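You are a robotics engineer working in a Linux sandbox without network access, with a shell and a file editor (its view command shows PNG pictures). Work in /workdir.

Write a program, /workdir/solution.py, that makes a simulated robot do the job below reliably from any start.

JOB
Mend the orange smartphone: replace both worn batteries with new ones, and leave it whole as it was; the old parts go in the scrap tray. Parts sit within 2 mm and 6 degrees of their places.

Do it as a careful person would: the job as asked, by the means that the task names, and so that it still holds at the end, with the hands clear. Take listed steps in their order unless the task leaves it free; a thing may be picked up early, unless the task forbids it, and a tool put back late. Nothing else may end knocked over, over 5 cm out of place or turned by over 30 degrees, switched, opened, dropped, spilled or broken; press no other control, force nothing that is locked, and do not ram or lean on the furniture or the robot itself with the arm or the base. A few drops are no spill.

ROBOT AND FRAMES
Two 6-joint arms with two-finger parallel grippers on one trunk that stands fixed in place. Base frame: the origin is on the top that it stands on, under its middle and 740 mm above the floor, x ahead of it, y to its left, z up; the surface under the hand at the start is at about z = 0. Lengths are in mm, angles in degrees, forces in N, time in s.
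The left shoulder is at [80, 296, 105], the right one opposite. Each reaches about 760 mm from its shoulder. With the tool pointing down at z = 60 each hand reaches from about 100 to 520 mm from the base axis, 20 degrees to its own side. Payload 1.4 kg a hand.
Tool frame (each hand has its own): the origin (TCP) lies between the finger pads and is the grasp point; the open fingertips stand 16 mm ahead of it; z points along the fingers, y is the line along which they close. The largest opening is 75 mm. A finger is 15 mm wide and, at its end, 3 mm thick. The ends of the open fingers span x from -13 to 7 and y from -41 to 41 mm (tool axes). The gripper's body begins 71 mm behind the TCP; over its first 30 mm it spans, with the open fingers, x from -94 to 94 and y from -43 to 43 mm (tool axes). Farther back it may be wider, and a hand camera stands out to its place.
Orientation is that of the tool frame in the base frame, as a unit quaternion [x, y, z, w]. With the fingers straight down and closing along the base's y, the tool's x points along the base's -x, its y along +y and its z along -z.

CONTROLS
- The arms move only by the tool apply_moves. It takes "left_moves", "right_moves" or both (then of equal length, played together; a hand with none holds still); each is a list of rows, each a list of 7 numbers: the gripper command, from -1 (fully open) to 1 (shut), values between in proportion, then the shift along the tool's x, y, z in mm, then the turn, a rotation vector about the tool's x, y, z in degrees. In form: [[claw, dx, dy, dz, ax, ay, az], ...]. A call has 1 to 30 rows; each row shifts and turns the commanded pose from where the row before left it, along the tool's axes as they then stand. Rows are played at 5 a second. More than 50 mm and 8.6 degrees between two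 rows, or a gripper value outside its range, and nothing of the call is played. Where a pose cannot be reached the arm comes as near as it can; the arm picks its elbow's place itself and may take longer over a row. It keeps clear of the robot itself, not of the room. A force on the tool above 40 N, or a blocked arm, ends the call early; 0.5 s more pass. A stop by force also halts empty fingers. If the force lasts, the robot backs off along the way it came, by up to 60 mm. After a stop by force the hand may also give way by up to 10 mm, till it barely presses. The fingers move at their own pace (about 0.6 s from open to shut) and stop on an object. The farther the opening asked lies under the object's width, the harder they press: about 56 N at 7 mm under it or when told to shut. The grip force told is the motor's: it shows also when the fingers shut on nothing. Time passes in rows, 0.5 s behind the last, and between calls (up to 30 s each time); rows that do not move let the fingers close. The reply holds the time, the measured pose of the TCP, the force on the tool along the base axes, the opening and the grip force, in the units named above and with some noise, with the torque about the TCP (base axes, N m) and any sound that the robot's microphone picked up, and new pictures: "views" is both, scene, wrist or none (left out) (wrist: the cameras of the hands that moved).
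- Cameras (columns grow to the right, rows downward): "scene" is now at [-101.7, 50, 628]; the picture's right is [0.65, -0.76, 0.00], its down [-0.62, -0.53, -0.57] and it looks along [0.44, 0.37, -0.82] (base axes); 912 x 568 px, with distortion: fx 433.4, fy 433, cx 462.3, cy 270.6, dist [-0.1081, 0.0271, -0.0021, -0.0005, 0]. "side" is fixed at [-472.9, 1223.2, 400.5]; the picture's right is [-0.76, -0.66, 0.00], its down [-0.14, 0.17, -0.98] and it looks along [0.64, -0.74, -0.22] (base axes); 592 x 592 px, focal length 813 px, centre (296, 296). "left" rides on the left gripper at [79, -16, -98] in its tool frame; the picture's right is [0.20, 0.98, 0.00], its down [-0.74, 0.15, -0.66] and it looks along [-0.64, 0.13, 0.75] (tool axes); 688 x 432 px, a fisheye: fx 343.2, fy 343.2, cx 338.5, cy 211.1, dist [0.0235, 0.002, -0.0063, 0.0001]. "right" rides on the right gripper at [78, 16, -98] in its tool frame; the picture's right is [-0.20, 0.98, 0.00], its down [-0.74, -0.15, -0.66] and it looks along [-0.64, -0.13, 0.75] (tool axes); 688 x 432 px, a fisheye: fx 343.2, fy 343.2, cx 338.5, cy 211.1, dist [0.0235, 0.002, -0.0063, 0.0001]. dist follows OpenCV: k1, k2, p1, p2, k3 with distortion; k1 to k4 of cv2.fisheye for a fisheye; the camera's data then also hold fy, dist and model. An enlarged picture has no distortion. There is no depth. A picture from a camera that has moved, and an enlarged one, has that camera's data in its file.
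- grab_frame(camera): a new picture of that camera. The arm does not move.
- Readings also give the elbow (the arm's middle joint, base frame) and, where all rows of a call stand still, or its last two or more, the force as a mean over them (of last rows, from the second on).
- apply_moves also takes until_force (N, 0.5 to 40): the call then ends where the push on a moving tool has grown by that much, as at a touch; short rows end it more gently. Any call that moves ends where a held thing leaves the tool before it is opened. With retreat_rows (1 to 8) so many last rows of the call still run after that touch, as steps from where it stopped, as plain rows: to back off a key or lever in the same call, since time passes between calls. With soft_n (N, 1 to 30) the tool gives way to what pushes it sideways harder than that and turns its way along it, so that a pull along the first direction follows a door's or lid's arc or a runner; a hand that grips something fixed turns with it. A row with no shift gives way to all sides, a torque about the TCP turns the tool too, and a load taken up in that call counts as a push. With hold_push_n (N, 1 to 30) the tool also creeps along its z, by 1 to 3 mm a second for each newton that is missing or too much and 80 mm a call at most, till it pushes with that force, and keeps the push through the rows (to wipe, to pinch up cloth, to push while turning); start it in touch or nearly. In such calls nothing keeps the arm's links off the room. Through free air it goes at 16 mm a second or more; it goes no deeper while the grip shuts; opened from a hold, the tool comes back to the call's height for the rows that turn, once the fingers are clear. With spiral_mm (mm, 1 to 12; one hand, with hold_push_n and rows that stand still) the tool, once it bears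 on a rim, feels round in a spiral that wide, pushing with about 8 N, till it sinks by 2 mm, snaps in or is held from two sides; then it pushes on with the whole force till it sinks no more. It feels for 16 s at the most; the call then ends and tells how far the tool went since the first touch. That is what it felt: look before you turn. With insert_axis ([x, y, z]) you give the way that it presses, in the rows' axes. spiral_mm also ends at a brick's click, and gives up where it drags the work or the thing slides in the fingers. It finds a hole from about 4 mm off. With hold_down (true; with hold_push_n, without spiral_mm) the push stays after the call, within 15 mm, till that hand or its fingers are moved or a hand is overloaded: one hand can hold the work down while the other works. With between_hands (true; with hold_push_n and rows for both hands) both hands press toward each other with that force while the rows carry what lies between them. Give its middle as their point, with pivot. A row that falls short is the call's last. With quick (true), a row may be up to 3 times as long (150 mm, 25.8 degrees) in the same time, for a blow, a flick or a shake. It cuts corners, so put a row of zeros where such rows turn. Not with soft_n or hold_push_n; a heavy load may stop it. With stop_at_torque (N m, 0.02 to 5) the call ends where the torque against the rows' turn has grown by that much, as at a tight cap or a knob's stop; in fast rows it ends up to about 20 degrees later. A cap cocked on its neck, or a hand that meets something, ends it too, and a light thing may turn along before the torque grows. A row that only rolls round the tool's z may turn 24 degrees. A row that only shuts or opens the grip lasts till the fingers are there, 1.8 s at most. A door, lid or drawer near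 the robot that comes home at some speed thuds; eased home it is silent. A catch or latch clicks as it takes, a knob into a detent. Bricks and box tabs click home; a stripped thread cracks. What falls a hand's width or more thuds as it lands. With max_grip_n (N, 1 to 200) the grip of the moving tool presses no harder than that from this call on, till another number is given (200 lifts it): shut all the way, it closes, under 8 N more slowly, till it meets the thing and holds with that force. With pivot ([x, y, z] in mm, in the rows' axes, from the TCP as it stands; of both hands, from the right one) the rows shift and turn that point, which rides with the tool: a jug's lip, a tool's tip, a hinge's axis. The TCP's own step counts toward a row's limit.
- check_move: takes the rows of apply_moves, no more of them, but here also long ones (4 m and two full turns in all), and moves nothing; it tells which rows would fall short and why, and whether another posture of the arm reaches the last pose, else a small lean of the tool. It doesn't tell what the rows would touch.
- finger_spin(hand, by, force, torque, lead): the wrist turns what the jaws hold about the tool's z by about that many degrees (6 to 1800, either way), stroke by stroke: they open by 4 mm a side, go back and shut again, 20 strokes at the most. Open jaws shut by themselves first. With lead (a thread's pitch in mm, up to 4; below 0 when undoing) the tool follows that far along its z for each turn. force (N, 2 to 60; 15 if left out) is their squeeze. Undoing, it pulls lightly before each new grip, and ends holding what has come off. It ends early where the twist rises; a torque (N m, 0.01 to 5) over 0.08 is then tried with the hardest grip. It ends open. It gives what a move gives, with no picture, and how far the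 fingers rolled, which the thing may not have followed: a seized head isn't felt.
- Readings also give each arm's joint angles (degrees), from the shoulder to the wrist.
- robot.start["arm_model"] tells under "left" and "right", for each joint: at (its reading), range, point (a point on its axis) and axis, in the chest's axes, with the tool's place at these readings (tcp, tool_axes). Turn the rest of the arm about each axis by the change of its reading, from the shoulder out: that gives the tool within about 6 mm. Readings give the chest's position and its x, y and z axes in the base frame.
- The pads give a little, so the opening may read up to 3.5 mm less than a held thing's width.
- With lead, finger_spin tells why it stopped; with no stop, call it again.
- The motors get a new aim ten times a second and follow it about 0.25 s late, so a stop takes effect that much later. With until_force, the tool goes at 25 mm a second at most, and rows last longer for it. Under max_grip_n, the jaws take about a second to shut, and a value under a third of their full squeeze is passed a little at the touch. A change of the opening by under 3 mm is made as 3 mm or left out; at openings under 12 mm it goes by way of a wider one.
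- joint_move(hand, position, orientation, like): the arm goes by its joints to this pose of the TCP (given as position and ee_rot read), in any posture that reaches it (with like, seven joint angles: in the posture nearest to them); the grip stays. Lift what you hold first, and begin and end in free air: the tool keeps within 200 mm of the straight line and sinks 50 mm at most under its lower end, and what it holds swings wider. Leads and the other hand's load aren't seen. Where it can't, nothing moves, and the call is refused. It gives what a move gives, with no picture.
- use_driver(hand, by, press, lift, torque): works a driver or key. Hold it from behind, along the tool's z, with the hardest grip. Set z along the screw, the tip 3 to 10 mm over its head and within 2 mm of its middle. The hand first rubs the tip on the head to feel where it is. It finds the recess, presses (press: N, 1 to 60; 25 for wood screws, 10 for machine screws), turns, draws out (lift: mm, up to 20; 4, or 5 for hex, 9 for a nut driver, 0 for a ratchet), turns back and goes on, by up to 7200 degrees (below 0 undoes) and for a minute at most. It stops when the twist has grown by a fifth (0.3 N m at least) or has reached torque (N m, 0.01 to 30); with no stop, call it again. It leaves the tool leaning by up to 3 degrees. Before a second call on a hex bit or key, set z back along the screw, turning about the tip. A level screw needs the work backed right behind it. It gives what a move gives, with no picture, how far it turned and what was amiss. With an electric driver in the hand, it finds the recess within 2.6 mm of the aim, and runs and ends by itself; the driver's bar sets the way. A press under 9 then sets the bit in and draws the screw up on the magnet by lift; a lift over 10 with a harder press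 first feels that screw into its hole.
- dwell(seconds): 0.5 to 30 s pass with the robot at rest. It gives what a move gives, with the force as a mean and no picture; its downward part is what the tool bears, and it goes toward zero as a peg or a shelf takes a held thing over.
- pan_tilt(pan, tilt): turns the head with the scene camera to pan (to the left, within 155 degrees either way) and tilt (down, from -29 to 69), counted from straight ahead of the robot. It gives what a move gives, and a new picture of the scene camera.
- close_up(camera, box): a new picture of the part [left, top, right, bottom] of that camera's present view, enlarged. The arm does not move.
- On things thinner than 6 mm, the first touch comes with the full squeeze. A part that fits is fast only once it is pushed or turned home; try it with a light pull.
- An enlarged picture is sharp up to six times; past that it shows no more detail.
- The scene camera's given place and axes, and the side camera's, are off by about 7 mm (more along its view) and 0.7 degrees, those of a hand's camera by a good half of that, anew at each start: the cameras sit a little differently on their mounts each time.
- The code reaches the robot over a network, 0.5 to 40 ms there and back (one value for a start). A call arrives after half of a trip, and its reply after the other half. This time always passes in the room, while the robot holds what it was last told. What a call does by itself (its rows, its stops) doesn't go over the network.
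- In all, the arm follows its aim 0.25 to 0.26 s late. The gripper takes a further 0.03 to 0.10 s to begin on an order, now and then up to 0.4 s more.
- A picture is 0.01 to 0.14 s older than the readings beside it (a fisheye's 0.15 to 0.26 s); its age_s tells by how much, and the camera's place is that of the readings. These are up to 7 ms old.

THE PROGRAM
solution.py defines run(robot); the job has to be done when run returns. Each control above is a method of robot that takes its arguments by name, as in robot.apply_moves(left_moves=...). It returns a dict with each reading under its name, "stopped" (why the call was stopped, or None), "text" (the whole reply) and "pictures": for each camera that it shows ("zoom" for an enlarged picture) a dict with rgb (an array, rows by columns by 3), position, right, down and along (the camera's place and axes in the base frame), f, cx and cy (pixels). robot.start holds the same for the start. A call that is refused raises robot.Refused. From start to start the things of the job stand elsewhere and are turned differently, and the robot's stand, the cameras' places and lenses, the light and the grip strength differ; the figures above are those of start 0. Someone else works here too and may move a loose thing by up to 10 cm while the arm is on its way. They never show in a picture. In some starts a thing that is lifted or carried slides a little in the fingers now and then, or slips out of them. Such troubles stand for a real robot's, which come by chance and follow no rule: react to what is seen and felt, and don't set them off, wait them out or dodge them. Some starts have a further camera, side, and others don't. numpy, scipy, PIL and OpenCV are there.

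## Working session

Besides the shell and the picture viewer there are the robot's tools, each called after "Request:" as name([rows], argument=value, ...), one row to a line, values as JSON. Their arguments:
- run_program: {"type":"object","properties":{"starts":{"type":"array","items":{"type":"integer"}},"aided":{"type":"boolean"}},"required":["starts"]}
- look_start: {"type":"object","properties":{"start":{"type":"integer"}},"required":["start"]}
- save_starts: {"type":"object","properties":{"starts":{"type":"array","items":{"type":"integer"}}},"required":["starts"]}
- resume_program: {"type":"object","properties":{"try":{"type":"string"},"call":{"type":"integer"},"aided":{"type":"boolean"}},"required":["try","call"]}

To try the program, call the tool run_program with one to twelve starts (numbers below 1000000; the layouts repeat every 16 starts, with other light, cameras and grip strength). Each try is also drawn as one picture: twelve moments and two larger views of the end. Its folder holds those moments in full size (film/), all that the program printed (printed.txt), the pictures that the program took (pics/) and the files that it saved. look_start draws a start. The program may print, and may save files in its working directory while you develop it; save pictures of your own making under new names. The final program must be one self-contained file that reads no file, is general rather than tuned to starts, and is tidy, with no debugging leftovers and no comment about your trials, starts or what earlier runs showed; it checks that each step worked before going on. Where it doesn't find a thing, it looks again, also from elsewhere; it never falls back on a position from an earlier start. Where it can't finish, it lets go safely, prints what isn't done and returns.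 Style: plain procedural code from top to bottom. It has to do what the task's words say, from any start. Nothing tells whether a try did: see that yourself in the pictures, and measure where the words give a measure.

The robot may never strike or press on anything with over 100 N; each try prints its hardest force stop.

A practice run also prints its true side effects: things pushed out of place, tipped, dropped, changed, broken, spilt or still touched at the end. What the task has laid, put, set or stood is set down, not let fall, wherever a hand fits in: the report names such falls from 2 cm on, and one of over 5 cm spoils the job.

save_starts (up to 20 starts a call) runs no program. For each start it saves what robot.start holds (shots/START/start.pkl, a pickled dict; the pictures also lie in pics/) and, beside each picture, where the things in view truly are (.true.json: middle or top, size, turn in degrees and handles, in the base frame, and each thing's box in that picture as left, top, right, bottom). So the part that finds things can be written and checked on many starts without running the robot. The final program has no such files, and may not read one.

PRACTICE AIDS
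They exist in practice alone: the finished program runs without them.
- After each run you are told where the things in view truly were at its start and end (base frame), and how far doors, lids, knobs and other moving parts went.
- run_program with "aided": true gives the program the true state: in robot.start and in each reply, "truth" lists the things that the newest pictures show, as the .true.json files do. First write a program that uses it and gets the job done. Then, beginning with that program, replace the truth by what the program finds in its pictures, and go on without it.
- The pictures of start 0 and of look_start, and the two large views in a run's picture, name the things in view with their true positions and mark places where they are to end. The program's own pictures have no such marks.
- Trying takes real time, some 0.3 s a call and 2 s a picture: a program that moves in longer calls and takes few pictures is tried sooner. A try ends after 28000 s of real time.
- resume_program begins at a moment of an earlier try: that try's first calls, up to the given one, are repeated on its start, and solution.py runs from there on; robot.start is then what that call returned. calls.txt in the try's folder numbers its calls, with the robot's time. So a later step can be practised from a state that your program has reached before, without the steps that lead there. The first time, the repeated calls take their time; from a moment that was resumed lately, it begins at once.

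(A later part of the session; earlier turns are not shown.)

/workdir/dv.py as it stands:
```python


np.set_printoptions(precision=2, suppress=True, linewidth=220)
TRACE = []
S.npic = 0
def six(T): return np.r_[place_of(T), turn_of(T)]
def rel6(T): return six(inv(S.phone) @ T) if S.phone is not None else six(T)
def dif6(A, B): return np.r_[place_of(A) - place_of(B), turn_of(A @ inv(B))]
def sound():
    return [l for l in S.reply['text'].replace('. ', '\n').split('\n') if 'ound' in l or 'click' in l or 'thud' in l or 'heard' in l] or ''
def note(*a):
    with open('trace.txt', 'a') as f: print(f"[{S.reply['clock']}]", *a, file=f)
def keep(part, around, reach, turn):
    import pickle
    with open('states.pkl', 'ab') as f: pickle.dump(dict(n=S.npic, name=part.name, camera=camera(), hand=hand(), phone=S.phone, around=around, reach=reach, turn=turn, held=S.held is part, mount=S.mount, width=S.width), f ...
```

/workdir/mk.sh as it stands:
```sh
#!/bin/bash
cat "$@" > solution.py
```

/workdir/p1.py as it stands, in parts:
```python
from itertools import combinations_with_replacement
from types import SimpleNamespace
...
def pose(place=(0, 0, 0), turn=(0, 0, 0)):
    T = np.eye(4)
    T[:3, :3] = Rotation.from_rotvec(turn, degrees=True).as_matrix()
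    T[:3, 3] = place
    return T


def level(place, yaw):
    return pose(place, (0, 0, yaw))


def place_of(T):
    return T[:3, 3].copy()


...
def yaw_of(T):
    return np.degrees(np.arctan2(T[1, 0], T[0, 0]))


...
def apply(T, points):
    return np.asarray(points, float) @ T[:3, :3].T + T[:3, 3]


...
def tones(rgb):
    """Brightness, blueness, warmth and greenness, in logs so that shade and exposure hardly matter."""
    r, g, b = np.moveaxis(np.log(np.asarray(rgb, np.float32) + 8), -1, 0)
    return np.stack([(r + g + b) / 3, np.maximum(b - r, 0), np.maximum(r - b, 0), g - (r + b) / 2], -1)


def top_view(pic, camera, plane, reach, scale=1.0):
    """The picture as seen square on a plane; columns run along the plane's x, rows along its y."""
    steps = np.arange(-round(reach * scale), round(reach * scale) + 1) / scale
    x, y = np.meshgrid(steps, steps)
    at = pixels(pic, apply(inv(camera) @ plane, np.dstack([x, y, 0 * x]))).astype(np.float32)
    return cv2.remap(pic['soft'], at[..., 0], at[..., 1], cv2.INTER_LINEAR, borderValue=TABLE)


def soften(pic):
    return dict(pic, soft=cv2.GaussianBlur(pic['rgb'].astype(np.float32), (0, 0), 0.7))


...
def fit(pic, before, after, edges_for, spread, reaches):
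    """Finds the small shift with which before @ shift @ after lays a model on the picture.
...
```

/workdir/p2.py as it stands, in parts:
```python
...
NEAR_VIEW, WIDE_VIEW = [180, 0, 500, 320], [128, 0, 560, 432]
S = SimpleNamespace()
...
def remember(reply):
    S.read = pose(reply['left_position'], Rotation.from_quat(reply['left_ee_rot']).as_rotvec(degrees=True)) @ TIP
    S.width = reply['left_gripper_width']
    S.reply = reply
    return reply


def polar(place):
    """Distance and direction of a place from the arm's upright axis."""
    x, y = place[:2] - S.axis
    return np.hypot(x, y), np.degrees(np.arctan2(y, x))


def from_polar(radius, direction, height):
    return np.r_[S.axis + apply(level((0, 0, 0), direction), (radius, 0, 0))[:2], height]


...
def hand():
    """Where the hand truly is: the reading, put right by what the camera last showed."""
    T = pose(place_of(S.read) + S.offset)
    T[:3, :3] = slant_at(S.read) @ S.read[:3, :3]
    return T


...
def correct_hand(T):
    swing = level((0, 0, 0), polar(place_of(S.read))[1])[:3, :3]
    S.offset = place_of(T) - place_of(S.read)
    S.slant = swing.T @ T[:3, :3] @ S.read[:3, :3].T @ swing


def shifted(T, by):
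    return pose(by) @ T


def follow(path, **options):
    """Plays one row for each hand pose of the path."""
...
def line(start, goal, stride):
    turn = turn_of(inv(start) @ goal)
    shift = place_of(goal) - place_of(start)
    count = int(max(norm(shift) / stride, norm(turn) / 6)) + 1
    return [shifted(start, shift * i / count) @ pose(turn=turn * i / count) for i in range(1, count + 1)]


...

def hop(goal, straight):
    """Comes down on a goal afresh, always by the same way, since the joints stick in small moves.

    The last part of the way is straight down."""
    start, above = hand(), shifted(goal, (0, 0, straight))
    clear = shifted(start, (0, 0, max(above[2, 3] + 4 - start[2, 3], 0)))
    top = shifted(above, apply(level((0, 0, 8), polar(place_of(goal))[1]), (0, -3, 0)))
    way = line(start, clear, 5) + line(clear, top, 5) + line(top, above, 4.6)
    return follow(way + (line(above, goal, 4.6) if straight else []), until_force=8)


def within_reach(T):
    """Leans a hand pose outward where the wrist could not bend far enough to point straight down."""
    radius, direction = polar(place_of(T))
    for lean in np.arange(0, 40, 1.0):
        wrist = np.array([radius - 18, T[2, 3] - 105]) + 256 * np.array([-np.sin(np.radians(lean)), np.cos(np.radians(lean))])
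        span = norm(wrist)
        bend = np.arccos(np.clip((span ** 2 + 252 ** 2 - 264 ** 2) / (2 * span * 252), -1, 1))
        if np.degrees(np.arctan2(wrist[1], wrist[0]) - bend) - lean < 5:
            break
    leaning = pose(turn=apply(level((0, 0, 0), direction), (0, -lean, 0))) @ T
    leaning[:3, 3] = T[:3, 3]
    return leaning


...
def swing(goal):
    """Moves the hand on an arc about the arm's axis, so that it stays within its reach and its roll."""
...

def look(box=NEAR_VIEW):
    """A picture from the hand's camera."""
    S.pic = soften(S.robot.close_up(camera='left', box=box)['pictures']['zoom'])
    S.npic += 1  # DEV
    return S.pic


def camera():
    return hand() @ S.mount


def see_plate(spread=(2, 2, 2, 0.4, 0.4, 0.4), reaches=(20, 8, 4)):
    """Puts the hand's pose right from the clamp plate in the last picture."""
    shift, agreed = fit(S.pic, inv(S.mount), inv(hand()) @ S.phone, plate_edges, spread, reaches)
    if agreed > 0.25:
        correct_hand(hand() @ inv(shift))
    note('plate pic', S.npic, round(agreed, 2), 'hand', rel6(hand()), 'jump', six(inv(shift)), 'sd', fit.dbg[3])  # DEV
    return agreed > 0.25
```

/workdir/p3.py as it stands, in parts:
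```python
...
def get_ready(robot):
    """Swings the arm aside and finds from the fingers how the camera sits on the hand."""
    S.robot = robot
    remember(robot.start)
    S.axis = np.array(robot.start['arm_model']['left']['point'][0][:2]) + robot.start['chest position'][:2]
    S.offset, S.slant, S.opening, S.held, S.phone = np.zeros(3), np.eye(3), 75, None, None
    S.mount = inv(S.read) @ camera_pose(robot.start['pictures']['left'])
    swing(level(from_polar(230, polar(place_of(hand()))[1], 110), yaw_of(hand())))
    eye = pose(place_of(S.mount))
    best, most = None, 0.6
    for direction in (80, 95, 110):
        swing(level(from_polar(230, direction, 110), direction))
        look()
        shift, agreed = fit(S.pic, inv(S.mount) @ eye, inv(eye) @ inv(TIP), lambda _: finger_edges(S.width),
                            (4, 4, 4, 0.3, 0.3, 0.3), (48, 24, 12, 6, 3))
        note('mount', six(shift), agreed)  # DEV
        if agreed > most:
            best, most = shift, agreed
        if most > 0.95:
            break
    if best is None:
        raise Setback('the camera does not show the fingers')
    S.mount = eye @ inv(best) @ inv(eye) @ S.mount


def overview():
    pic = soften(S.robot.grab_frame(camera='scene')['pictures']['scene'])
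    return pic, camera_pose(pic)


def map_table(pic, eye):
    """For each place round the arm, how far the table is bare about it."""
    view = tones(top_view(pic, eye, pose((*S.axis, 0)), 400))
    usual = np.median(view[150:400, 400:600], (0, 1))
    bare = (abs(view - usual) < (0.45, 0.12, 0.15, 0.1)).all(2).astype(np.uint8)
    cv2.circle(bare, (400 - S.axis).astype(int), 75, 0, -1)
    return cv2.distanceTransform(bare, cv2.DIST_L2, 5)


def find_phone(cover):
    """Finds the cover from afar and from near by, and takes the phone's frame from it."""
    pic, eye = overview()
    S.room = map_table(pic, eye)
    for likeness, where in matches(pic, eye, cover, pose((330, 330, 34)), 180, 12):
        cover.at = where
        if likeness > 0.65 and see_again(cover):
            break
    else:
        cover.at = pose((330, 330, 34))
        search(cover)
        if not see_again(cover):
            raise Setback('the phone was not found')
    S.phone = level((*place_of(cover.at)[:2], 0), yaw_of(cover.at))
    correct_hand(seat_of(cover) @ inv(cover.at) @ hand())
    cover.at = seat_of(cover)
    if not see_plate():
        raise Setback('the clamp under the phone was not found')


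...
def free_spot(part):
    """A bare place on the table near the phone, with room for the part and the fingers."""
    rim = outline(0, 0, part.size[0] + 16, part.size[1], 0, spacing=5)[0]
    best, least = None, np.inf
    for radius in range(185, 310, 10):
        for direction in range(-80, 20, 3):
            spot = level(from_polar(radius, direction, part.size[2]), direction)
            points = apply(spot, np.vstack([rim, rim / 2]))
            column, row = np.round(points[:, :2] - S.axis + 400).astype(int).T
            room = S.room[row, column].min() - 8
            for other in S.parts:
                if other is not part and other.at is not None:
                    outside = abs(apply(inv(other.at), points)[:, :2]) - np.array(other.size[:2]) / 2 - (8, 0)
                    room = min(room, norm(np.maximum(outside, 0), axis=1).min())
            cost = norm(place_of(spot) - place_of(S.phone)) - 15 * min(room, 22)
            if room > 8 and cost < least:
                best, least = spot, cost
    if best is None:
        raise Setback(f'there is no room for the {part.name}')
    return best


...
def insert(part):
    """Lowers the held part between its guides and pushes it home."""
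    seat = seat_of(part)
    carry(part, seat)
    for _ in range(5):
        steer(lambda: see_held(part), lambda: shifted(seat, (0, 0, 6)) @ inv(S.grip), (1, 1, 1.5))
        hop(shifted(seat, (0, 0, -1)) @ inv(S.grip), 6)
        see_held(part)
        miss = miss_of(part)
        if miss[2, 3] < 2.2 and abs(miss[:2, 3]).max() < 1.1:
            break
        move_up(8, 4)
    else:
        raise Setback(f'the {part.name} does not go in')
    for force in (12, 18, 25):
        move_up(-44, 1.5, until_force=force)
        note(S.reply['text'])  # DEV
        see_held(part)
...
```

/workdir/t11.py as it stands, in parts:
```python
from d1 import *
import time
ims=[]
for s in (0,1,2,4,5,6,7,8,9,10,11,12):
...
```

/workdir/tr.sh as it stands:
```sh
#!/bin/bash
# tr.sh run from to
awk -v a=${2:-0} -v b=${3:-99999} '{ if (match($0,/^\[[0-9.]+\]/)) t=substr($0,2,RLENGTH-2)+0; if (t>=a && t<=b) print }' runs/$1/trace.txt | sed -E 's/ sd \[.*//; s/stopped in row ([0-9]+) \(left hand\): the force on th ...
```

View /workdir/tmp/a.png

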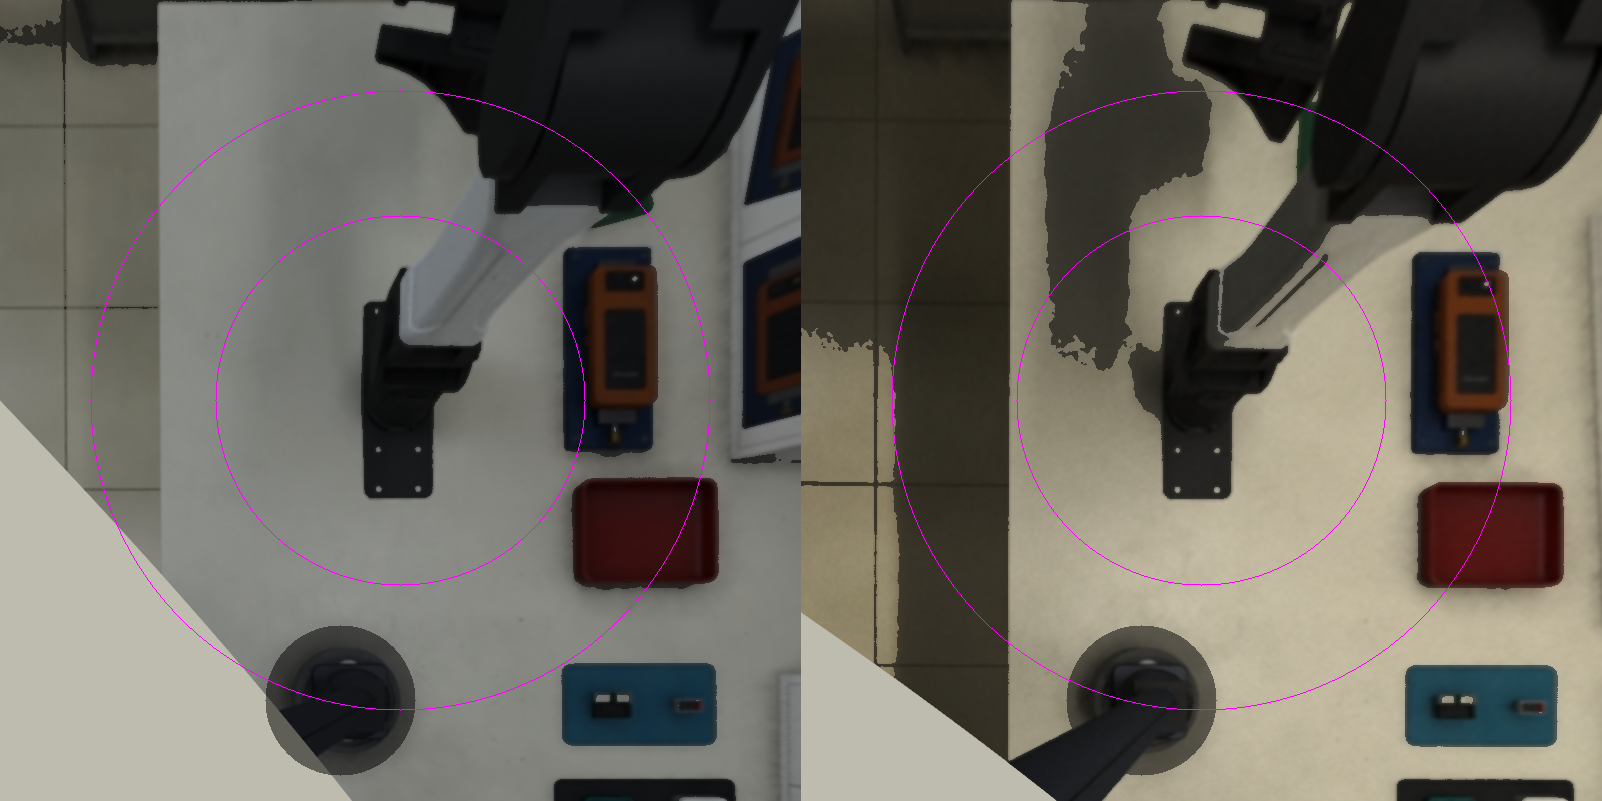

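```bash
cd /workdir && python - <<'E'
s=open('p1.py').read()
s=s.replace("from itertools import","import time\nfrom itertools import")
open('p1.py','w').write(s)

s=open('p2.py').read()
a=s.index('def hop('); b=s.index('def within_reach(')
s=s[:a]+'''def hop(goal, straight):
    """Comes down on a goal afresh and always by the same way, the last part straight, since the joints stick in small moves."""
    start = hand()
    aside = (place_of(start) - place_of(goal)) * [1, 1, 0]
    if norm(aside) < 1.5:
        goal = shifted(goal, 0.35 * aside)
    above = shifted(goal, (0, 0, straight))
    clear = shifted(start, (0, 0, max(above[2, 3] + 4 - start[2, 3], 0)))
    top = shifted(above, apply(level((0, 0, 8), polar(place_of(goal))[1]), (0, -3, 0)))
    way = line(start, clear, 5) + line(clear, top, 5) + line(top, above, 4.6) + line(above, shifted(goal, (0, 0, -2)), 4.6)
    return follow(way + [goal], until_force=8)


'''+s[b:]
a=s.index('def look('); b=s.index('def camera(')
s=s[:a]+'''def look(box=NEAR_VIEW):
    """Takes a picture with the hand's camera, once the arm has come to rest."""
    time.sleep(0.4)
    S.pic = soften(remember(S.robot.close_up(camera='left', box=box))['pictures']['zoom'])
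    S.npic += 1  # DEV


'''+s[b:]
a=s.index('def see_plate(')
s=s[:a]+'''def see_plate():
    """Puts the hand's pose right from the clamp plate in the last picture."""
    best, most = None, 0.25
    for along in (0, -7, 7):
        guess = shifted(hand(), (0, along, 0))
        shift, agreed = fit(S.pic, inv(S.mount), inv(guess) @ S.phone, plate_edges, (2, 2, 2, 0.4, 0.4, 0.4), (20, 8, 4))
        if agreed > most:
            best, most = guess @ inv(shift), agreed + 0.02
    note('plate pic', S.npic, round(most, 2), 'jump', None if best is None else dif6(best, hand()))  # DEV
    if best is not None:
        correct_hand(best)
    return best is not None
'''
open('p2.py','w').write(s)

s=open('p3.py').read()
a=s.index('def map_table('); b=s.index('def find_phone(')
s=s[:a]+'''def bare_table(pic, eye):
    """Where the table round the arm shows bare, at one pixel to the millimetre."""
    view = tones(top_view(pic, eye, pose((*S.axis, 0)), 400))
    usual = np.median(view[150:400, 400:600], (0, 1))
    bare = (abs(view - usual) < (0.45, 0.12, 0.15, 0.1)).all(2).astype(np.uint8)
    return cv2.circle(bare, (400 - S.axis).astype(int), 75, 0, -1)


'''+s[b:]
s=s.replace("    S.room = map_table(pic, eye)\n","    S.bare |= bare_table(pic, eye)\n")
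s=s.replace("    swing(level(from_polar(230, polar(place_of(hand()))[1], 110), yaw_of(hand())))\n","    swing(level(from_polar(230, polar(place_of(hand()))[1], 110), yaw_of(hand())))\n    S.bare = bare_table(*overview())\n")
s=s.replace("    best, least = None, np.inf\n    for radius in range(185, 310, 10):\n        for direction in range(-80, 20, 3):","    free = cv2.distanceTransform(S.bare, cv2.DIST_L2, 5)\n    best, least = None, np.inf\n    for radius in range(185, 310, 10):\n        for direction in range(-80, 120, 3):")
s=s.replace("room = S.room[row, column].min() - 8","room = free[row, column].min() - 8")
s=s.replace("if miss[2, 3] < 2.2 and abs(miss[:2, 3]).max() < 1.1:","if miss[2, 3] < 2.6 and abs(miss[:2, 3]).max() < 1.1:")
open('p3.py','w').write(s)
E
./mk.sh p1.py p2.py dv.py p3.py && python -c "import solution"
```

```text
(no output)
```

Request:
run_program(starts=[0,3])

```text
start 0: the program crashed; ended at 10 s after 5 calls; force stops 0; side effects: none; picture: runs/018_start0/film.png
truly, at the start (base frame, mm): blue battery middle [269.0, 522.0, 14.0], turned -75.0 degrees; blue battery middle [191.0, 501.0, 14.0], turned -75.0 degrees; phone cover middle [269.0, 348.0, 29.0], turned -90.0 degrees; scrap tray top [299.0, 163.0, 4.0], turned -90.0 degrees; power bank cover middle [354.0, -188.0, 10.0], turned -90.0 degrees; scrap tray middle [299.0, 163.0, 11.0], turned -90.0 degrees; power bank leaflet middle [533.0, -188.0, 133.0], turned -90.0 degrees; black work mat middle [304.0, -188.0, 2.0], turned -90.0 degrees; power bank case middle [262.0, -188.0, 10.0], turned -90.0 degrees; orange phone leaflet middle [488.0, 445.0, 133.0], turned -91.0 degrees; charge display middle [339.0, -8.0, 14.0], turned -90.0 degrees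; small parts mat middle [299.0, -8.0, 5.0], turned -90.0 degrees; charger board middle [265.0, -8.0, 14.0], turned -90.0 degrees; green parts mat middle [230.0, 511.0, 5.0], turned -75.0 degrees
truly, at the end (base frame, mm): blue battery middle [269.0, 522.0, 14.0], turned -75.0 degrees; blue battery middle [191.0, 501.0, 14.0], turned -75.0 degrees; phone cover middle [269.0, 348.0, 29.0], turned -90.0 degrees; scrap tray top [299.0, 163.0, 4.0], turned -90.0 degrees; power bank cover middle [354.0, -188.0, 10.0], turned -90.0 degrees; green parts mat middle [230.0, 511.0, 5.0], turned -75.0 degrees; power bank leaflet middle [533.0, -188.0, 133.0], turned -90.0 degrees; black work mat middle [304.0, -188.0, 2.0], turned -90.0 degrees; power bank case middle [262.0, -188.0, 10.0], turned -90.0 degrees; charge display middle [339.0, -8.0, 14.0], turned -90.0 degrees; small parts mat middle [299.0, -8.0, 5.0], turned -90.0 degrees; charger board middle [265.0, -8.0, 14.0], turned -90.0 degrees; orange phone leaflet middle [488.0, 445.0, 133.0], turned -91.0 degrees; scrap tray middle [299.0, 163.0, 11.0], turned -90.0 degrees
Traceback (most recent call last):
  File "solution.py", line 788, in run
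    get_ready(robot)
    ~~~~~~~~~^^^^^^^
  File "solution.py", line 472, in get_ready
    look()
    ~~~~^^
  File "solution.py", line 417, in look
    S.pic = soften(remember(S.robot.close_up(camera='left', box=box))['pictures']['zoom'])
                   ~~~~~~~~^^^^^^^^^^^^^^^^^^^^^^^^^^^^^^^^^^^^^^^^^^
  File "solution.py", line 298, in remember
    S.read = pose(reply['left_position'], Rotation.from_quat(reply['left_ee_rot']).as_rotvec(degrees=True)) @ TIP
                  ~~~~~^^^^^^^^^^^^^^^^^
KeyError: 'left_position'

start 3: the program crashed; ended at 12 s after 5 calls; force stops 0; side effects: none; picture: runs/018_start3/film.png
truly, at the start (base frame, mm): blue battery middle [281.0, 550.0, 14.0], turned -93.0 degrees; blue battery middle [201.0, 554.0, 14.0], turned -93.0 degrees; phone cover middle [319.0, 348.0, 29.0], turned -90.0 degrees; scrap tray top [349.0, 163.0, 4.0], turned -90.0 degrees; power bank cover middle [404.0, -188.0, 10.0], turned -90.0 degrees; orange phone leaflet middle [559.0, 286.0, 133.0], turned -87.0 degrees; black work mat middle [354.0, -188.0, 2.0], turned -90.0 degrees; scrap tray middle [349.0, 163.0, 11.0], turned -90.0 degrees; power bank case middle [312.0, -188.0, 10.0], turned -90.0 degrees; power bank leaflet middle [583.0, -188.0, 133.0], turned -90.0 degrees; charge display middle [389.0, -8.0, 14.0], turned -90.0 degrees; small parts mat middle [349.0, -8.0, 5.0], turned -90.0 degrees; charger board middle [315.0, -8.0, 14.0], turned -90.0 degrees; green parts mat middle [241.0, 552.0, 5.0], turned -93.0 degrees
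truly, at the end (base frame, mm): blue battery middle [281.0, 550.0, 14.0], turned -93.0 degrees; blue battery middle [201.0, 554.0, 14.0], turned -93.0 degrees; phone cover middle [319.0, 348.0, 29.0], turned -90.0 degrees; scrap tray top [349.0, 163.0, 4.0], turned -90.0 degrees; power bank cover middle [404.0, -188.0, 10.0], turned -90.0 degrees; black work mat middle [354.0, -188.0, 2.0], turned -90.0 degrees; green parts mat middle [241.0, 552.0, 5.0], turned -93.0 degrees; power bank case middle [312.0, -188.0, 10.0], turned -90.0 degrees; power bank leaflet middle [583.0, -188.0, 133.0], turned -90.0 degrees; charge display middle [389.0, -8.0, 14.0], turned -90.0 degrees; small parts mat middle [349.0, -8.0, 5.0], turned -90.0 degrees; charger board middle [315.0, -8.0, 14.0], turned -90.0 degrees; scrap tray middle [349.0, 163.0, 11.0], turned -90.0 degrees
Traceback (most recent call last):
  File "solution.py", line 788, in run
    get_ready(robot)
    ~~~~~~~~~^^^^^^^
  File "solution.py", line 472, in get_ready
    look()
    ~~~~^^
  File "solution.py", line 417, in look
    S.pic = soften(remember(S.robot.close_up(camera='left', box=box))['pictures']['zoom'])
                   ~~~~~~~~^^^^^^^^^^^^^^^^^^^^^^^^^^^^^^^^^^^^^^^^^^
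  File "solution.py", line 298, in remember
    S.read = pose(reply['left_position'], Rotation.from_quat(reply['left_ee_rot']).as_rotvec(degrees=True)) @ TIP
                  ~~~~~^^^^^^^^^^^^^^^^^
KeyError: 'left_position'
```

```bash
cd /workdir && python - <<'E'
s=open('p1.py').read()
s=s.replace("import time\nfrom itertools import","from itertools import")
open('p1.py','w').write(s)
s=open('p2.py').read()
s=s.replace("""    time.sleep(0.4)
    S.pic = soften(remember(S.robot.close_up(camera='left', box=box))['pictures']['zoom'])
""","""    remember(S.robot.dwell(seconds=0.5))
    S.pic = soften(S.robot.close_up(camera='left', box=box)['pictures']['zoom'])
""")
open('p2.py','w').write(s)
E
./mk.sh p1.py p2.py dv.py p3.py && python -c "import solution"
```

```text
(no output)
```

Request:
run_program(starts=[0,3])

```text
start 0: the program ran to its end; ended at 618 s after 505 calls; force stops 0; side effects: none; picture: runs/019_start0/film.png
truly, at the start (base frame, mm): blue battery middle [269.0, 522.0, 14.0], turned -75.0 degrees; blue battery middle [191.0, 501.0, 14.0], turned -75.0 degrees; phone cover middle [269.0, 348.0, 29.0], turned -90.0 degrees; scrap tray top [299.0, 163.0, 4.0], turned -90.0 degrees; power bank cover middle [354.0, -188.0, 10.0], turned -90.0 degrees; scrap tray middle [299.0, 163.0, 11.0], turned -90.0 degrees; power bank leaflet middle [533.0, -188.0, 133.0], turned -90.0 degrees; black work mat middle [304.0, -188.0, 2.0], turned -90.0 degrees; power bank case middle [262.0, -188.0, 10.0], turned -90.0 degrees; orange phone leaflet middle [488.0, 445.0, 133.0], turned -91.0 degrees; charge display middle [339.0, -8.0, 14.0], turned -90.0 degrees; small parts mat middle [299.0, -8.0, 5.0], turned -90.0 degrees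; charger board middle [265.0, -8.0, 14.0], turned -90.0 degrees; green parts mat middle [230.0, 511.0, 5.0], turned -75.0 degrees
truly, at the end (base frame, mm): blue battery middle [269.0, 355.0, 26.0], turned -90.0 degrees; blue battery middle [269.0, 321.0, 26.0], turned -90.0 degrees; phone cover middle [269.0, 348.0, 29.0], turned -90.0 degrees; worn battery middle [322.0, 163.0, 8.0], turned 180.0 degrees; worn battery middle [273.0, 161.0, 8.0], turned -180.0 degrees; scrap tray top [299.0, 163.0, 4.0], turned -90.0 degrees; power bank cover middle [354.0, -188.0, 10.0], turned -90.0 degrees; power bank leaflet middle [533.0, -188.0, 133.0], turned -90.0 degrees; black work mat middle [304.0, -188.0, 2.0], turned -90.0 degrees; green parts mat middle [230.0, 511.0, 5.0], turned -75.0 degrees; power bank case middle [262.0, -188.0, 10.0], turned -90.0 degrees; scrap tray middle [299.0, 163.0, 11.0], turned -90.0 degrees; orange phone leaflet middle [488.0, 445.0, 133.0], turned -91.0 degrees; charge display middle [339.0, -8.0, 14.0], turned -90.0 degrees; small parts mat middle [299.0, -8.0, 5.0], turned -90.0 degrees; charger board middle [265.0, -8.0, 14.0], turned -90.0 degrees

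start 3: the program ran to its end; ended at 633 s after 541 calls; force stops 0; side effects: none; picture: runs/019_start3/film.png
truly, at the start (base frame, mm): blue battery middle [281.0, 550.0, 14.0], turned -93.0 degrees; blue battery middle [201.0, 554.0, 14.0], turned -93.0 degrees; phone cover middle [319.0, 348.0, 29.0], turned -90.0 degrees; scrap tray top [349.0, 163.0, 4.0], turned -90.0 degrees; power bank cover middle [404.0, -188.0, 10.0], turned -90.0 degrees; orange phone leaflet middle [559.0, 286.0, 133.0], turned -87.0 degrees; black work mat middle [354.0, -188.0, 2.0], turned -90.0 degrees; scrap tray middle [349.0, 163.0, 11.0], turned -90.0 degrees; power bank case middle [312.0, -188.0, 10.0], turned -90.0 degrees; power bank leaflet middle [583.0, -188.0, 133.0], turned -90.0 degrees; charge display middle [389.0, -8.0, 14.0], turned -90.0 degrees; small parts mat middle [349.0, -8.0, 5.0], turned -90.0 degrees; charger board middle [315.0, -8.0, 14.0], turned -90.0 degrees; green parts mat middle [241.0, 552.0, 5.0], turned -93.0 degrees
truly, at the end (base frame, mm): blue battery middle [319.0, 355.0, 26.0], turned -90.0 degrees; blue battery middle [319.0, 321.0, 26.0], turned -90.0 degrees; phone cover middle [319.0, 348.0, 29.0], turned -90.0 degrees; worn battery middle [373.0, 163.0, 8.0], turned 178.0 degrees; worn battery middle [324.0, 160.0, 8.0], turned 180.0 degrees; scrap tray top [349.0, 163.0, 4.0], turned -90.0 degrees; power bank cover middle [404.0, -188.0, 10.0], turned -90.0 degrees; black work mat middle [354.0, -188.0, 2.0], turned -90.0 degrees; power bank case middle [312.0, -188.0, 10.0], turned -90.0 degrees; power bank leaflet middle [583.0, -188.0, 133.0], turned -90.0 degrees; scrap tray middle [349.0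, 163.0, 11.0], turned -90.0 degrees; green parts mat middle [241.0, 552.0, 5.0], turned -93.0 degrees; orange phone leaflet middle [559.0, 286.0, 133.0], turned -87.0 degrees; charge display middle [389.0, -8.0, 14.0], turned -90.0 degrees; small parts mat middle [349.0, -8.0, 5.0], turned -90.0 degrees; charger board middle [315.0, -8.0, 14.0], turned -90.0 degrees
```

```bash
cd /workdir; for r in 019_start0 019_start3; do ./tr.sh $r | grep "GRIPPED\|DOWN\|MISS\|^\[.*move.*heard" | sed -E "s/hand \[.*err/err/" | cut -c1-170; echo; done
```

```text
[29.2] GRIPPED cover [-0. -0.39 33.81 0.29 -0.18 -0.11] seat (0, 0, 34) grip [0.02 1.4 6.14 0.14 0.07 -0.09] 57.5
[31.7] move 9 {} F [0.4, 0.6, -0.9] w 57.5 err [-1.26 -0.47 -3.1 -0.24 0.57 0.01] ['heard: pop']
[44.0] DOWN cover height 2.915681055061391
[66.1] GRIPPED speaker [0.23 -46.72 30.23 -0.82 0.25 -0.05] seat (0, -47, 30.6) grip [-0.07 -0.1 4.32 0.25 -0.05 -0.24] 47.5
[68.5] move 9 {} F [-0.4, 0.0, -0.3] w 47.5 err [-1.12 -1.12 -1.6 -0.07 0.4 -0.16] ['heard: pop']
[79.7] DOWN speaker height 4.184733438405461
[101.3] GRIPPED coil [0.06 -11.46 31.07 1.08 -0.14 -0.21] seat (0, -11, 30.6) grip [-0. -1.02 5.18 0.91 -0.28 -0.19] 47.5
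[103.8] move 9 {} F [0.5, -0.4, -0.4] w 47.5 err [-1.95 -0.45 -2.5 -0.16 0.16 0.] ['heard: pop']
[118.5] DOWN coil height 4.867835562748926
[139.3] GRIPPED shield [0.03 26.4 30.94 0.21 -0.05 -0.09] seat (0, 27, 30.6) grip [-0.02 -0.39 4.54 0.02 -0.27 -0.04] 47.5
[141.6] move 8 {} F [-0.7, -0.2, -0.1] w 47.5 err [-0.47 -0.82 -3.3 -0.07 0.24 0.] ['heard: pop']
[156.7] DOWN shield height 6.13535852776562
[180.7] GRIPPED worn battery [0.71 -26.88 29.62 -1.92 -0.31 -0.55] seat (0, -26, 29) grip [-0.65 -4.6 3.98 -0.41 -0.3 -0.67] 40.5
[202.4] DOWN worn battery height -0.06166560416735756
[225.6] GRIPPED worn battery [0.25 6.39 28.82 -0.4 0.77 0.36] seat (0, 7, 29) grip [-0.07 0.83 2.14 0.42 0.24 0.14] 39.0
[243.2] DOWN worn battery height -1.7077668664843486
[264.3] GRIPPED new battery [-82.48 158.02 18.27 0.57 -0.22 14.58] seat (0, -26, 29) grip [-0.03 -4.09 2.81 -0.02 0.22 -0.16] 39.2
[281.7] MISS new battery [0.36 -0.31 0.18 -0.1 0.07 0.19]
[285.2] MISS new battery [0.17 -0.17 -0.22 -1.15 -0.29 -0.03]
[289.1] MISS new battery [0.17 -0.78 0.4 -1.4 -0.99 0.11]
[302.1] MISS new battery [-0.34 -1.23 0.33 -1.57 -1.85 -0.]
[316.9] GRIPPED new battery [-6.4 180.89 17.36 0.36 -0.5 14.95] seat (0, 7, 29) grip [-0.03 0.79 2.88 0.62 0.58 0.11] 39.2
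[333.8] MISS new battery [0.42 -0.71 0.13 0.06 -0.28 0.23]
[337.4] MISS new battery [0.24 -0.47 -0.21 0.03 -0.33 0.22]
[341.3] MISS new battery [0.22 -0.88 0.54 0.04 -0.93 0.14]
[353.9] MISS new battery [0.28 -0.91 0.5 0.05 -0.87 0.04]
[369.1] GRIPPED shield [-178.04 225.02 13.95 1.79 -0.1 83.24] seat (0, 27, 30.6) grip [0.01 -0.85 5.96 0.29 -0.07 0.04] 47.5
[389.6] MISS shield [-0.25 -0.46 1.63 -0.38 0.12 -0.06]
[393.3] MISS shield [-0.32 -0.82 1.67 -0.55 -0.41 -0.02]
[397.1] move 30 {uf18} TOUCH@16 F [0.3, 0.0, 2.2] w 47.5 err [0.12 -0.52 42.7 -0.08 -0.08 -0.16] ['heard: snap']
[398.1] MISS shield [0.05 -0.65 0.42 0.13 -0.36 -0.22]
[401.7] MISS shield [0.04 -0.48 0.39 0.2 -0.15 -0.08]
[415.0] MISS shield [0.04 -0.49 0.38 0.19 -0.09 -0.05]
[432.0] GRIPPED coil [-185.75 131.92 12.99 2. -0.66 83.55] seat (0, -11, 30.6) grip [0.06 -0.34 4.69 0.27 -0.21 -0.19] 47.5
[452.3] MISS coil [0.11 0.15 0.93 -0.92 0.09 0.31]
[456.2] MISS coil [-0.23 0.1 1.08 -1.01 -0.19 -0.26]
[459.6] move 30 {uf18} TOUCH@14 F [-1.0, -0.9, 2.5] w 47.5 err [-0.16 -0.2 42.3 -0. -0.16 -0.16] ['heard: snap']
[460.7] MISS coil [0.06 -0.03 -0.07 0.05 -0.02 -0.05]
[464.3] MISS coil [0.04 -0.19 0.23 -0.15 0.04 0.13]
[477.1] MISS coil [0.01 -0.13 0.09 -0.05 0.04 0.11]
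[495.5] GRIPPED speaker [-93.31 90.68 11.51 1.63 -3.42 48.68] seat (0, -47, 30.6) grip [-0.17 -0.84 4.9 -0.18 -0.85 -0.43] 47.5
[512.9] MISS speaker [0.38 0.08 0.86 0.19 -0.13 0.05]
[516.3] MISS speaker [-0.29 0.09 0.92 -0.32 -0.23 0.06]
[519.6] move 30 {uf18} TOUCH@13 F [0.7, -0.5, -0.6] w 47.5 err [-0.23 -0.47 42.51 -0.24 -0.24 0.] ['heard: snap']
[520.6] MISS speaker [0.11 0.26 -0.34 -0.71 -0.2 -0.07]
[524.6] MISS speaker [0.07 0.29 -0.36 -0.96 -0.01 -0.16]
[537.8] MISS speaker [0.09 0.33 -0.44 -1.02 0.07 -0.13]
[553.2] GRIPPED cover [-138.96 -216.8 12.59 -1.49 -0.05 -66.93] seat (0, 0, 34) grip [0.03 0.07 6.69 0.36 0.06 0.07] 57.5
[571.6] MISS cover [-0.11 -3.69 1.87 0.77 -0.29 -0.6]
[581.5] MISS cover [-0.09 0.05 1.04 0.17 -0.13 0.]
[585.2] MISS cover [-0.2 -0.26 1.07 0.17 -0.19 -0.01]
[589.9] MISS cover [0.32 -0.32 1.24 0.2 -0.39 0.01]
[594.4] move 30 {uf25} TOUCH@19 F [0.5, -0.2, 0.4] w 57.5 err [-0.28 0.03 42.41 -0.24 -0.08 0.] ['heard: snap']
[595.4] MISS cover [0.07 -0.4 -0.14 0.28 -0.16 0.]
[599.0] MISS cover [-0.06 -0.18 -0.24 0.24 -0.19 0.1]
[615.6] MISS cover [0.03 -0.97 -0.1 0.49 -0.17 0.01]

[41.6] GRIPPED cover [-0.09 0.01 33.77 0.13 -0.28 -0.08] seat (0, 0, 34) grip [-0.07 0.78 6.73 0.29 -0.16 -0.06] 57.8
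[44.0] move 9 {} F [-1.2, -0.7, -0.4] w 57.8 err [-1.39 -0.4 -2.3 -0. 0.32 0.] ['heard: pop']
[56.2] DOWN cover height 2.0748735560911395
[80.4] move 1 {'max_grip_n': 22} F [-0.3, -0.4, -0.3] w 47.5 err [-1.89 -0. -0.3 -0.01 0.32 -0.16] ['heard: pop']
[81.4] GRIPPED speaker [-0.13 -46.91 30.4 -0.64 0.38 0.01] seat (0, -47, 30.6) grip [-0.12 0.44 5.55 0.13 -0.13 0.14] 47.5
[95.4] DOWN speaker height 1.1323008931623963
[116.0] GRIPPED coil [-0.17 -10.83 30.29 0.69 -0.05 0.08] seat (0, -11, 30.6) grip [-0.15 0.01 4.51 0.18 -0. 0.05] 47.5
[118.2] move 8 {} F [0.9, -0.7, -0.2] w 47.5 err [-1.59 -1.05 -3.1 -0.16 0.32 -0.16] ['heard: pop']
[130.3] DOWN coil height 4.853072112719657
[152.4] GRIPPED shield [0.02 26.21 31.05 0.28 -0.33 -0.17] seat (0, 27, 30.6) grip [-0.05 -0.82 5.27 0.17 0.06 -0.2] 47.5
[154.6] move 8 {} F [0.6, 0.5, -1.1] w 47.5 err [-1.86 -0.87 -3.6 -0.25 0.56 0.] ['heard: pop']
[167.4] DOWN shield height 3.3551030371165265
[202.7] GRIPPED worn battery [-0.01 -26.46 29.37 -1.6 -0.44 0.06] seat (0, -26, 29) grip [0.03 -3.07 3.06 -0.25 0.12 0.05] 39.3
[222.0] DOWN worn battery height 0.4572793799357413
[241.2] GRIPPED worn battery [-0.33 5.91 29.11 -1.1 0.13 -0.1] seat (0, 7, 29) grip [-0.11 -1.06 3.05 -0.08 0.04 -0.03] 39.3
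[258.7] DOWN worn battery height -0.5129775307418303
[280.1] GRIPPED new battery [-118.14 215.78 18.73 0.37 -0.7 -3.44] seat (0, -26, 29) grip [-0.11 -2.95 2.38 0.06 0.13 -0.37] 39.3
[301.2] MISS new battery [0.29 -0.17 0.14 0.05 -0.1 -0.04]
[304.9] MISS new battery [-0.46 -0.43 -0.29 -1.06 -0.37 0.01]
[308.8] MISS new battery [0.22 -1.17 0.28 -1.26 -2.05 0.01]
[321.4] MISS new battery [0.16 -1.03 -0.16 -1.01 -1.72 -0.1]
[335.7] GRIPPED new battery [-35.75 210.51 17.66 0.31 -1.05 -2.87] seat (0, 7, 29) grip [-0.09 -0.05 4. -0.04 0.32 0.29] 39.3
[355.7] MISS new battery [-1.04 -0.02 0.76 -0.38 0.09 -0.11]
[359.4] MISS new battery [-1.03 -0.06 0.77 -0.47 0.04 -0.18]
[363.2] MISS new battery [0.21 -0.74 0.35 -0.38 -1.47 -0.37]
[378.8] MISS new battery [-0.14 -1.02 0.38 -0.17 -2.26 -0.2]
[393.7] GRIPPED shield [-105.22 -264.96 11.64 -1.64 -0.08 -54.14] seat (0, 27, 30.6) grip [-0.07 -0.32 5.5 0.38 -0.09 0.02] 47.5
[408.5] MISS shield [-0.05 -0.39 1.63 -0.24 -0.03 0.06]
[412.6] MISS shield [-0.28 -0.48 1.8 -0.68 -0.34 0.12]
[416.2] move 30 {uf18} TOUCH@15 F [0.1, -0.8, 0.2] w 47.5 err [0.34 -0.2 42.5 0. -0.16 -0.16] ['heard: snap']
[417.2] MISS shield [0.03 -0.83 0.5 0.28 -0.38 -0.13]
[420.7] MISS shield [0.02 -0.48 0.4 0.22 -0.15 -0.02]
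[434.7] MISS shield [-0.01 -0.53 0.42 0.23 -0.23 -0.05]
[450.6] GRIPPED coil [-225.62 135.65 13.04 1.6 -0.32 77.18] seat (0, -11, 30.6) grip [0.06 -0.78 5.03 -0.08 -0.02 0.07] 47.5
[468.6] MISS coil [1.74 0.04 3.61 5.78 -0.24 -0.21]
[484.7] MISS coil [-0.2 -0.4 1.48 1.42 -0.05 -0.17]
[488.4] MISS coil [-0.58 0.23 0.74 0.93 -0.62 7.63]
[493.0] MISS coil [-0.6 0.41 0.55 0.7 -0.77 10.19]
[496.8] MISS coil [-0.54 0.19 0.73 0.62 -0.42 11.49]
[510.1] MISS coil [0.14 -0.18 0.85 0.6 0.13 12.86]
[527.6] GRIPPED speaker [-111.22 56.2 9.1 0.04 0. 33.1] seat (0, -47, 30.6) grip [-0.13 0.25 4.72 0.36 -0.07 0.07] 47.5
[541.3] MISS speaker [-0.08 -0.06 0.95 -0.17 0.05 0.37]
[544.9] MISS speaker [-0.29 -0.07 0.97 -0.77 -0.11 0.33]
[548.3] move 30 {uf18} TOUCH@14 F [0.1, 0.2, -3.1] w 47.5 err [-0.17 -0.84 42.71 -0.15 -0.49 -0.24] ['heard: snap']
[549.3] MISS speaker [0. 0.18 -0.2 -0.83 -0.62 0.08]
[552.9] MISS speaker [0.02 0.18 -0.24 -0.88 -0.41 -0.06]
[566.0] MISS speaker [-0.04 0.23 -0.32 -0.92 -0.31 0.04]
[584.1] GRIPPED cover [-156.42 -193.53 12.42 -1.05 -0.34 -54.62] seat (0, 0, 34) grip [-0.06 0.69 5.32 0.29 0.07 -0.1] 57.8
[601.7] MISS cover [0.34 -0.01 1.07 -0.1 -0.06 0.01]
[605.9] MISS cover [-0.35 -0.23 1.08 0.07 -0.1 -0.03]
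[609.6] move 30 {uf18} TOUCH@16 F [0.9, -0.1, -1.3] w 57.8 err [0.56 0.23 42.81 -0.24 -0.57 -0.16] ['heard: snap']
[610.6] MISS cover [-0.07 -0.02 -0.2 0.11 -0.35 -0.06]
[614.2] MISS cover [-0.07 0.03 -0.24 0.14 -0.21 -0.06]
[630.3] MISS cover [-0.14 0. -0.24 0.16 -0.26 -0.03]
```

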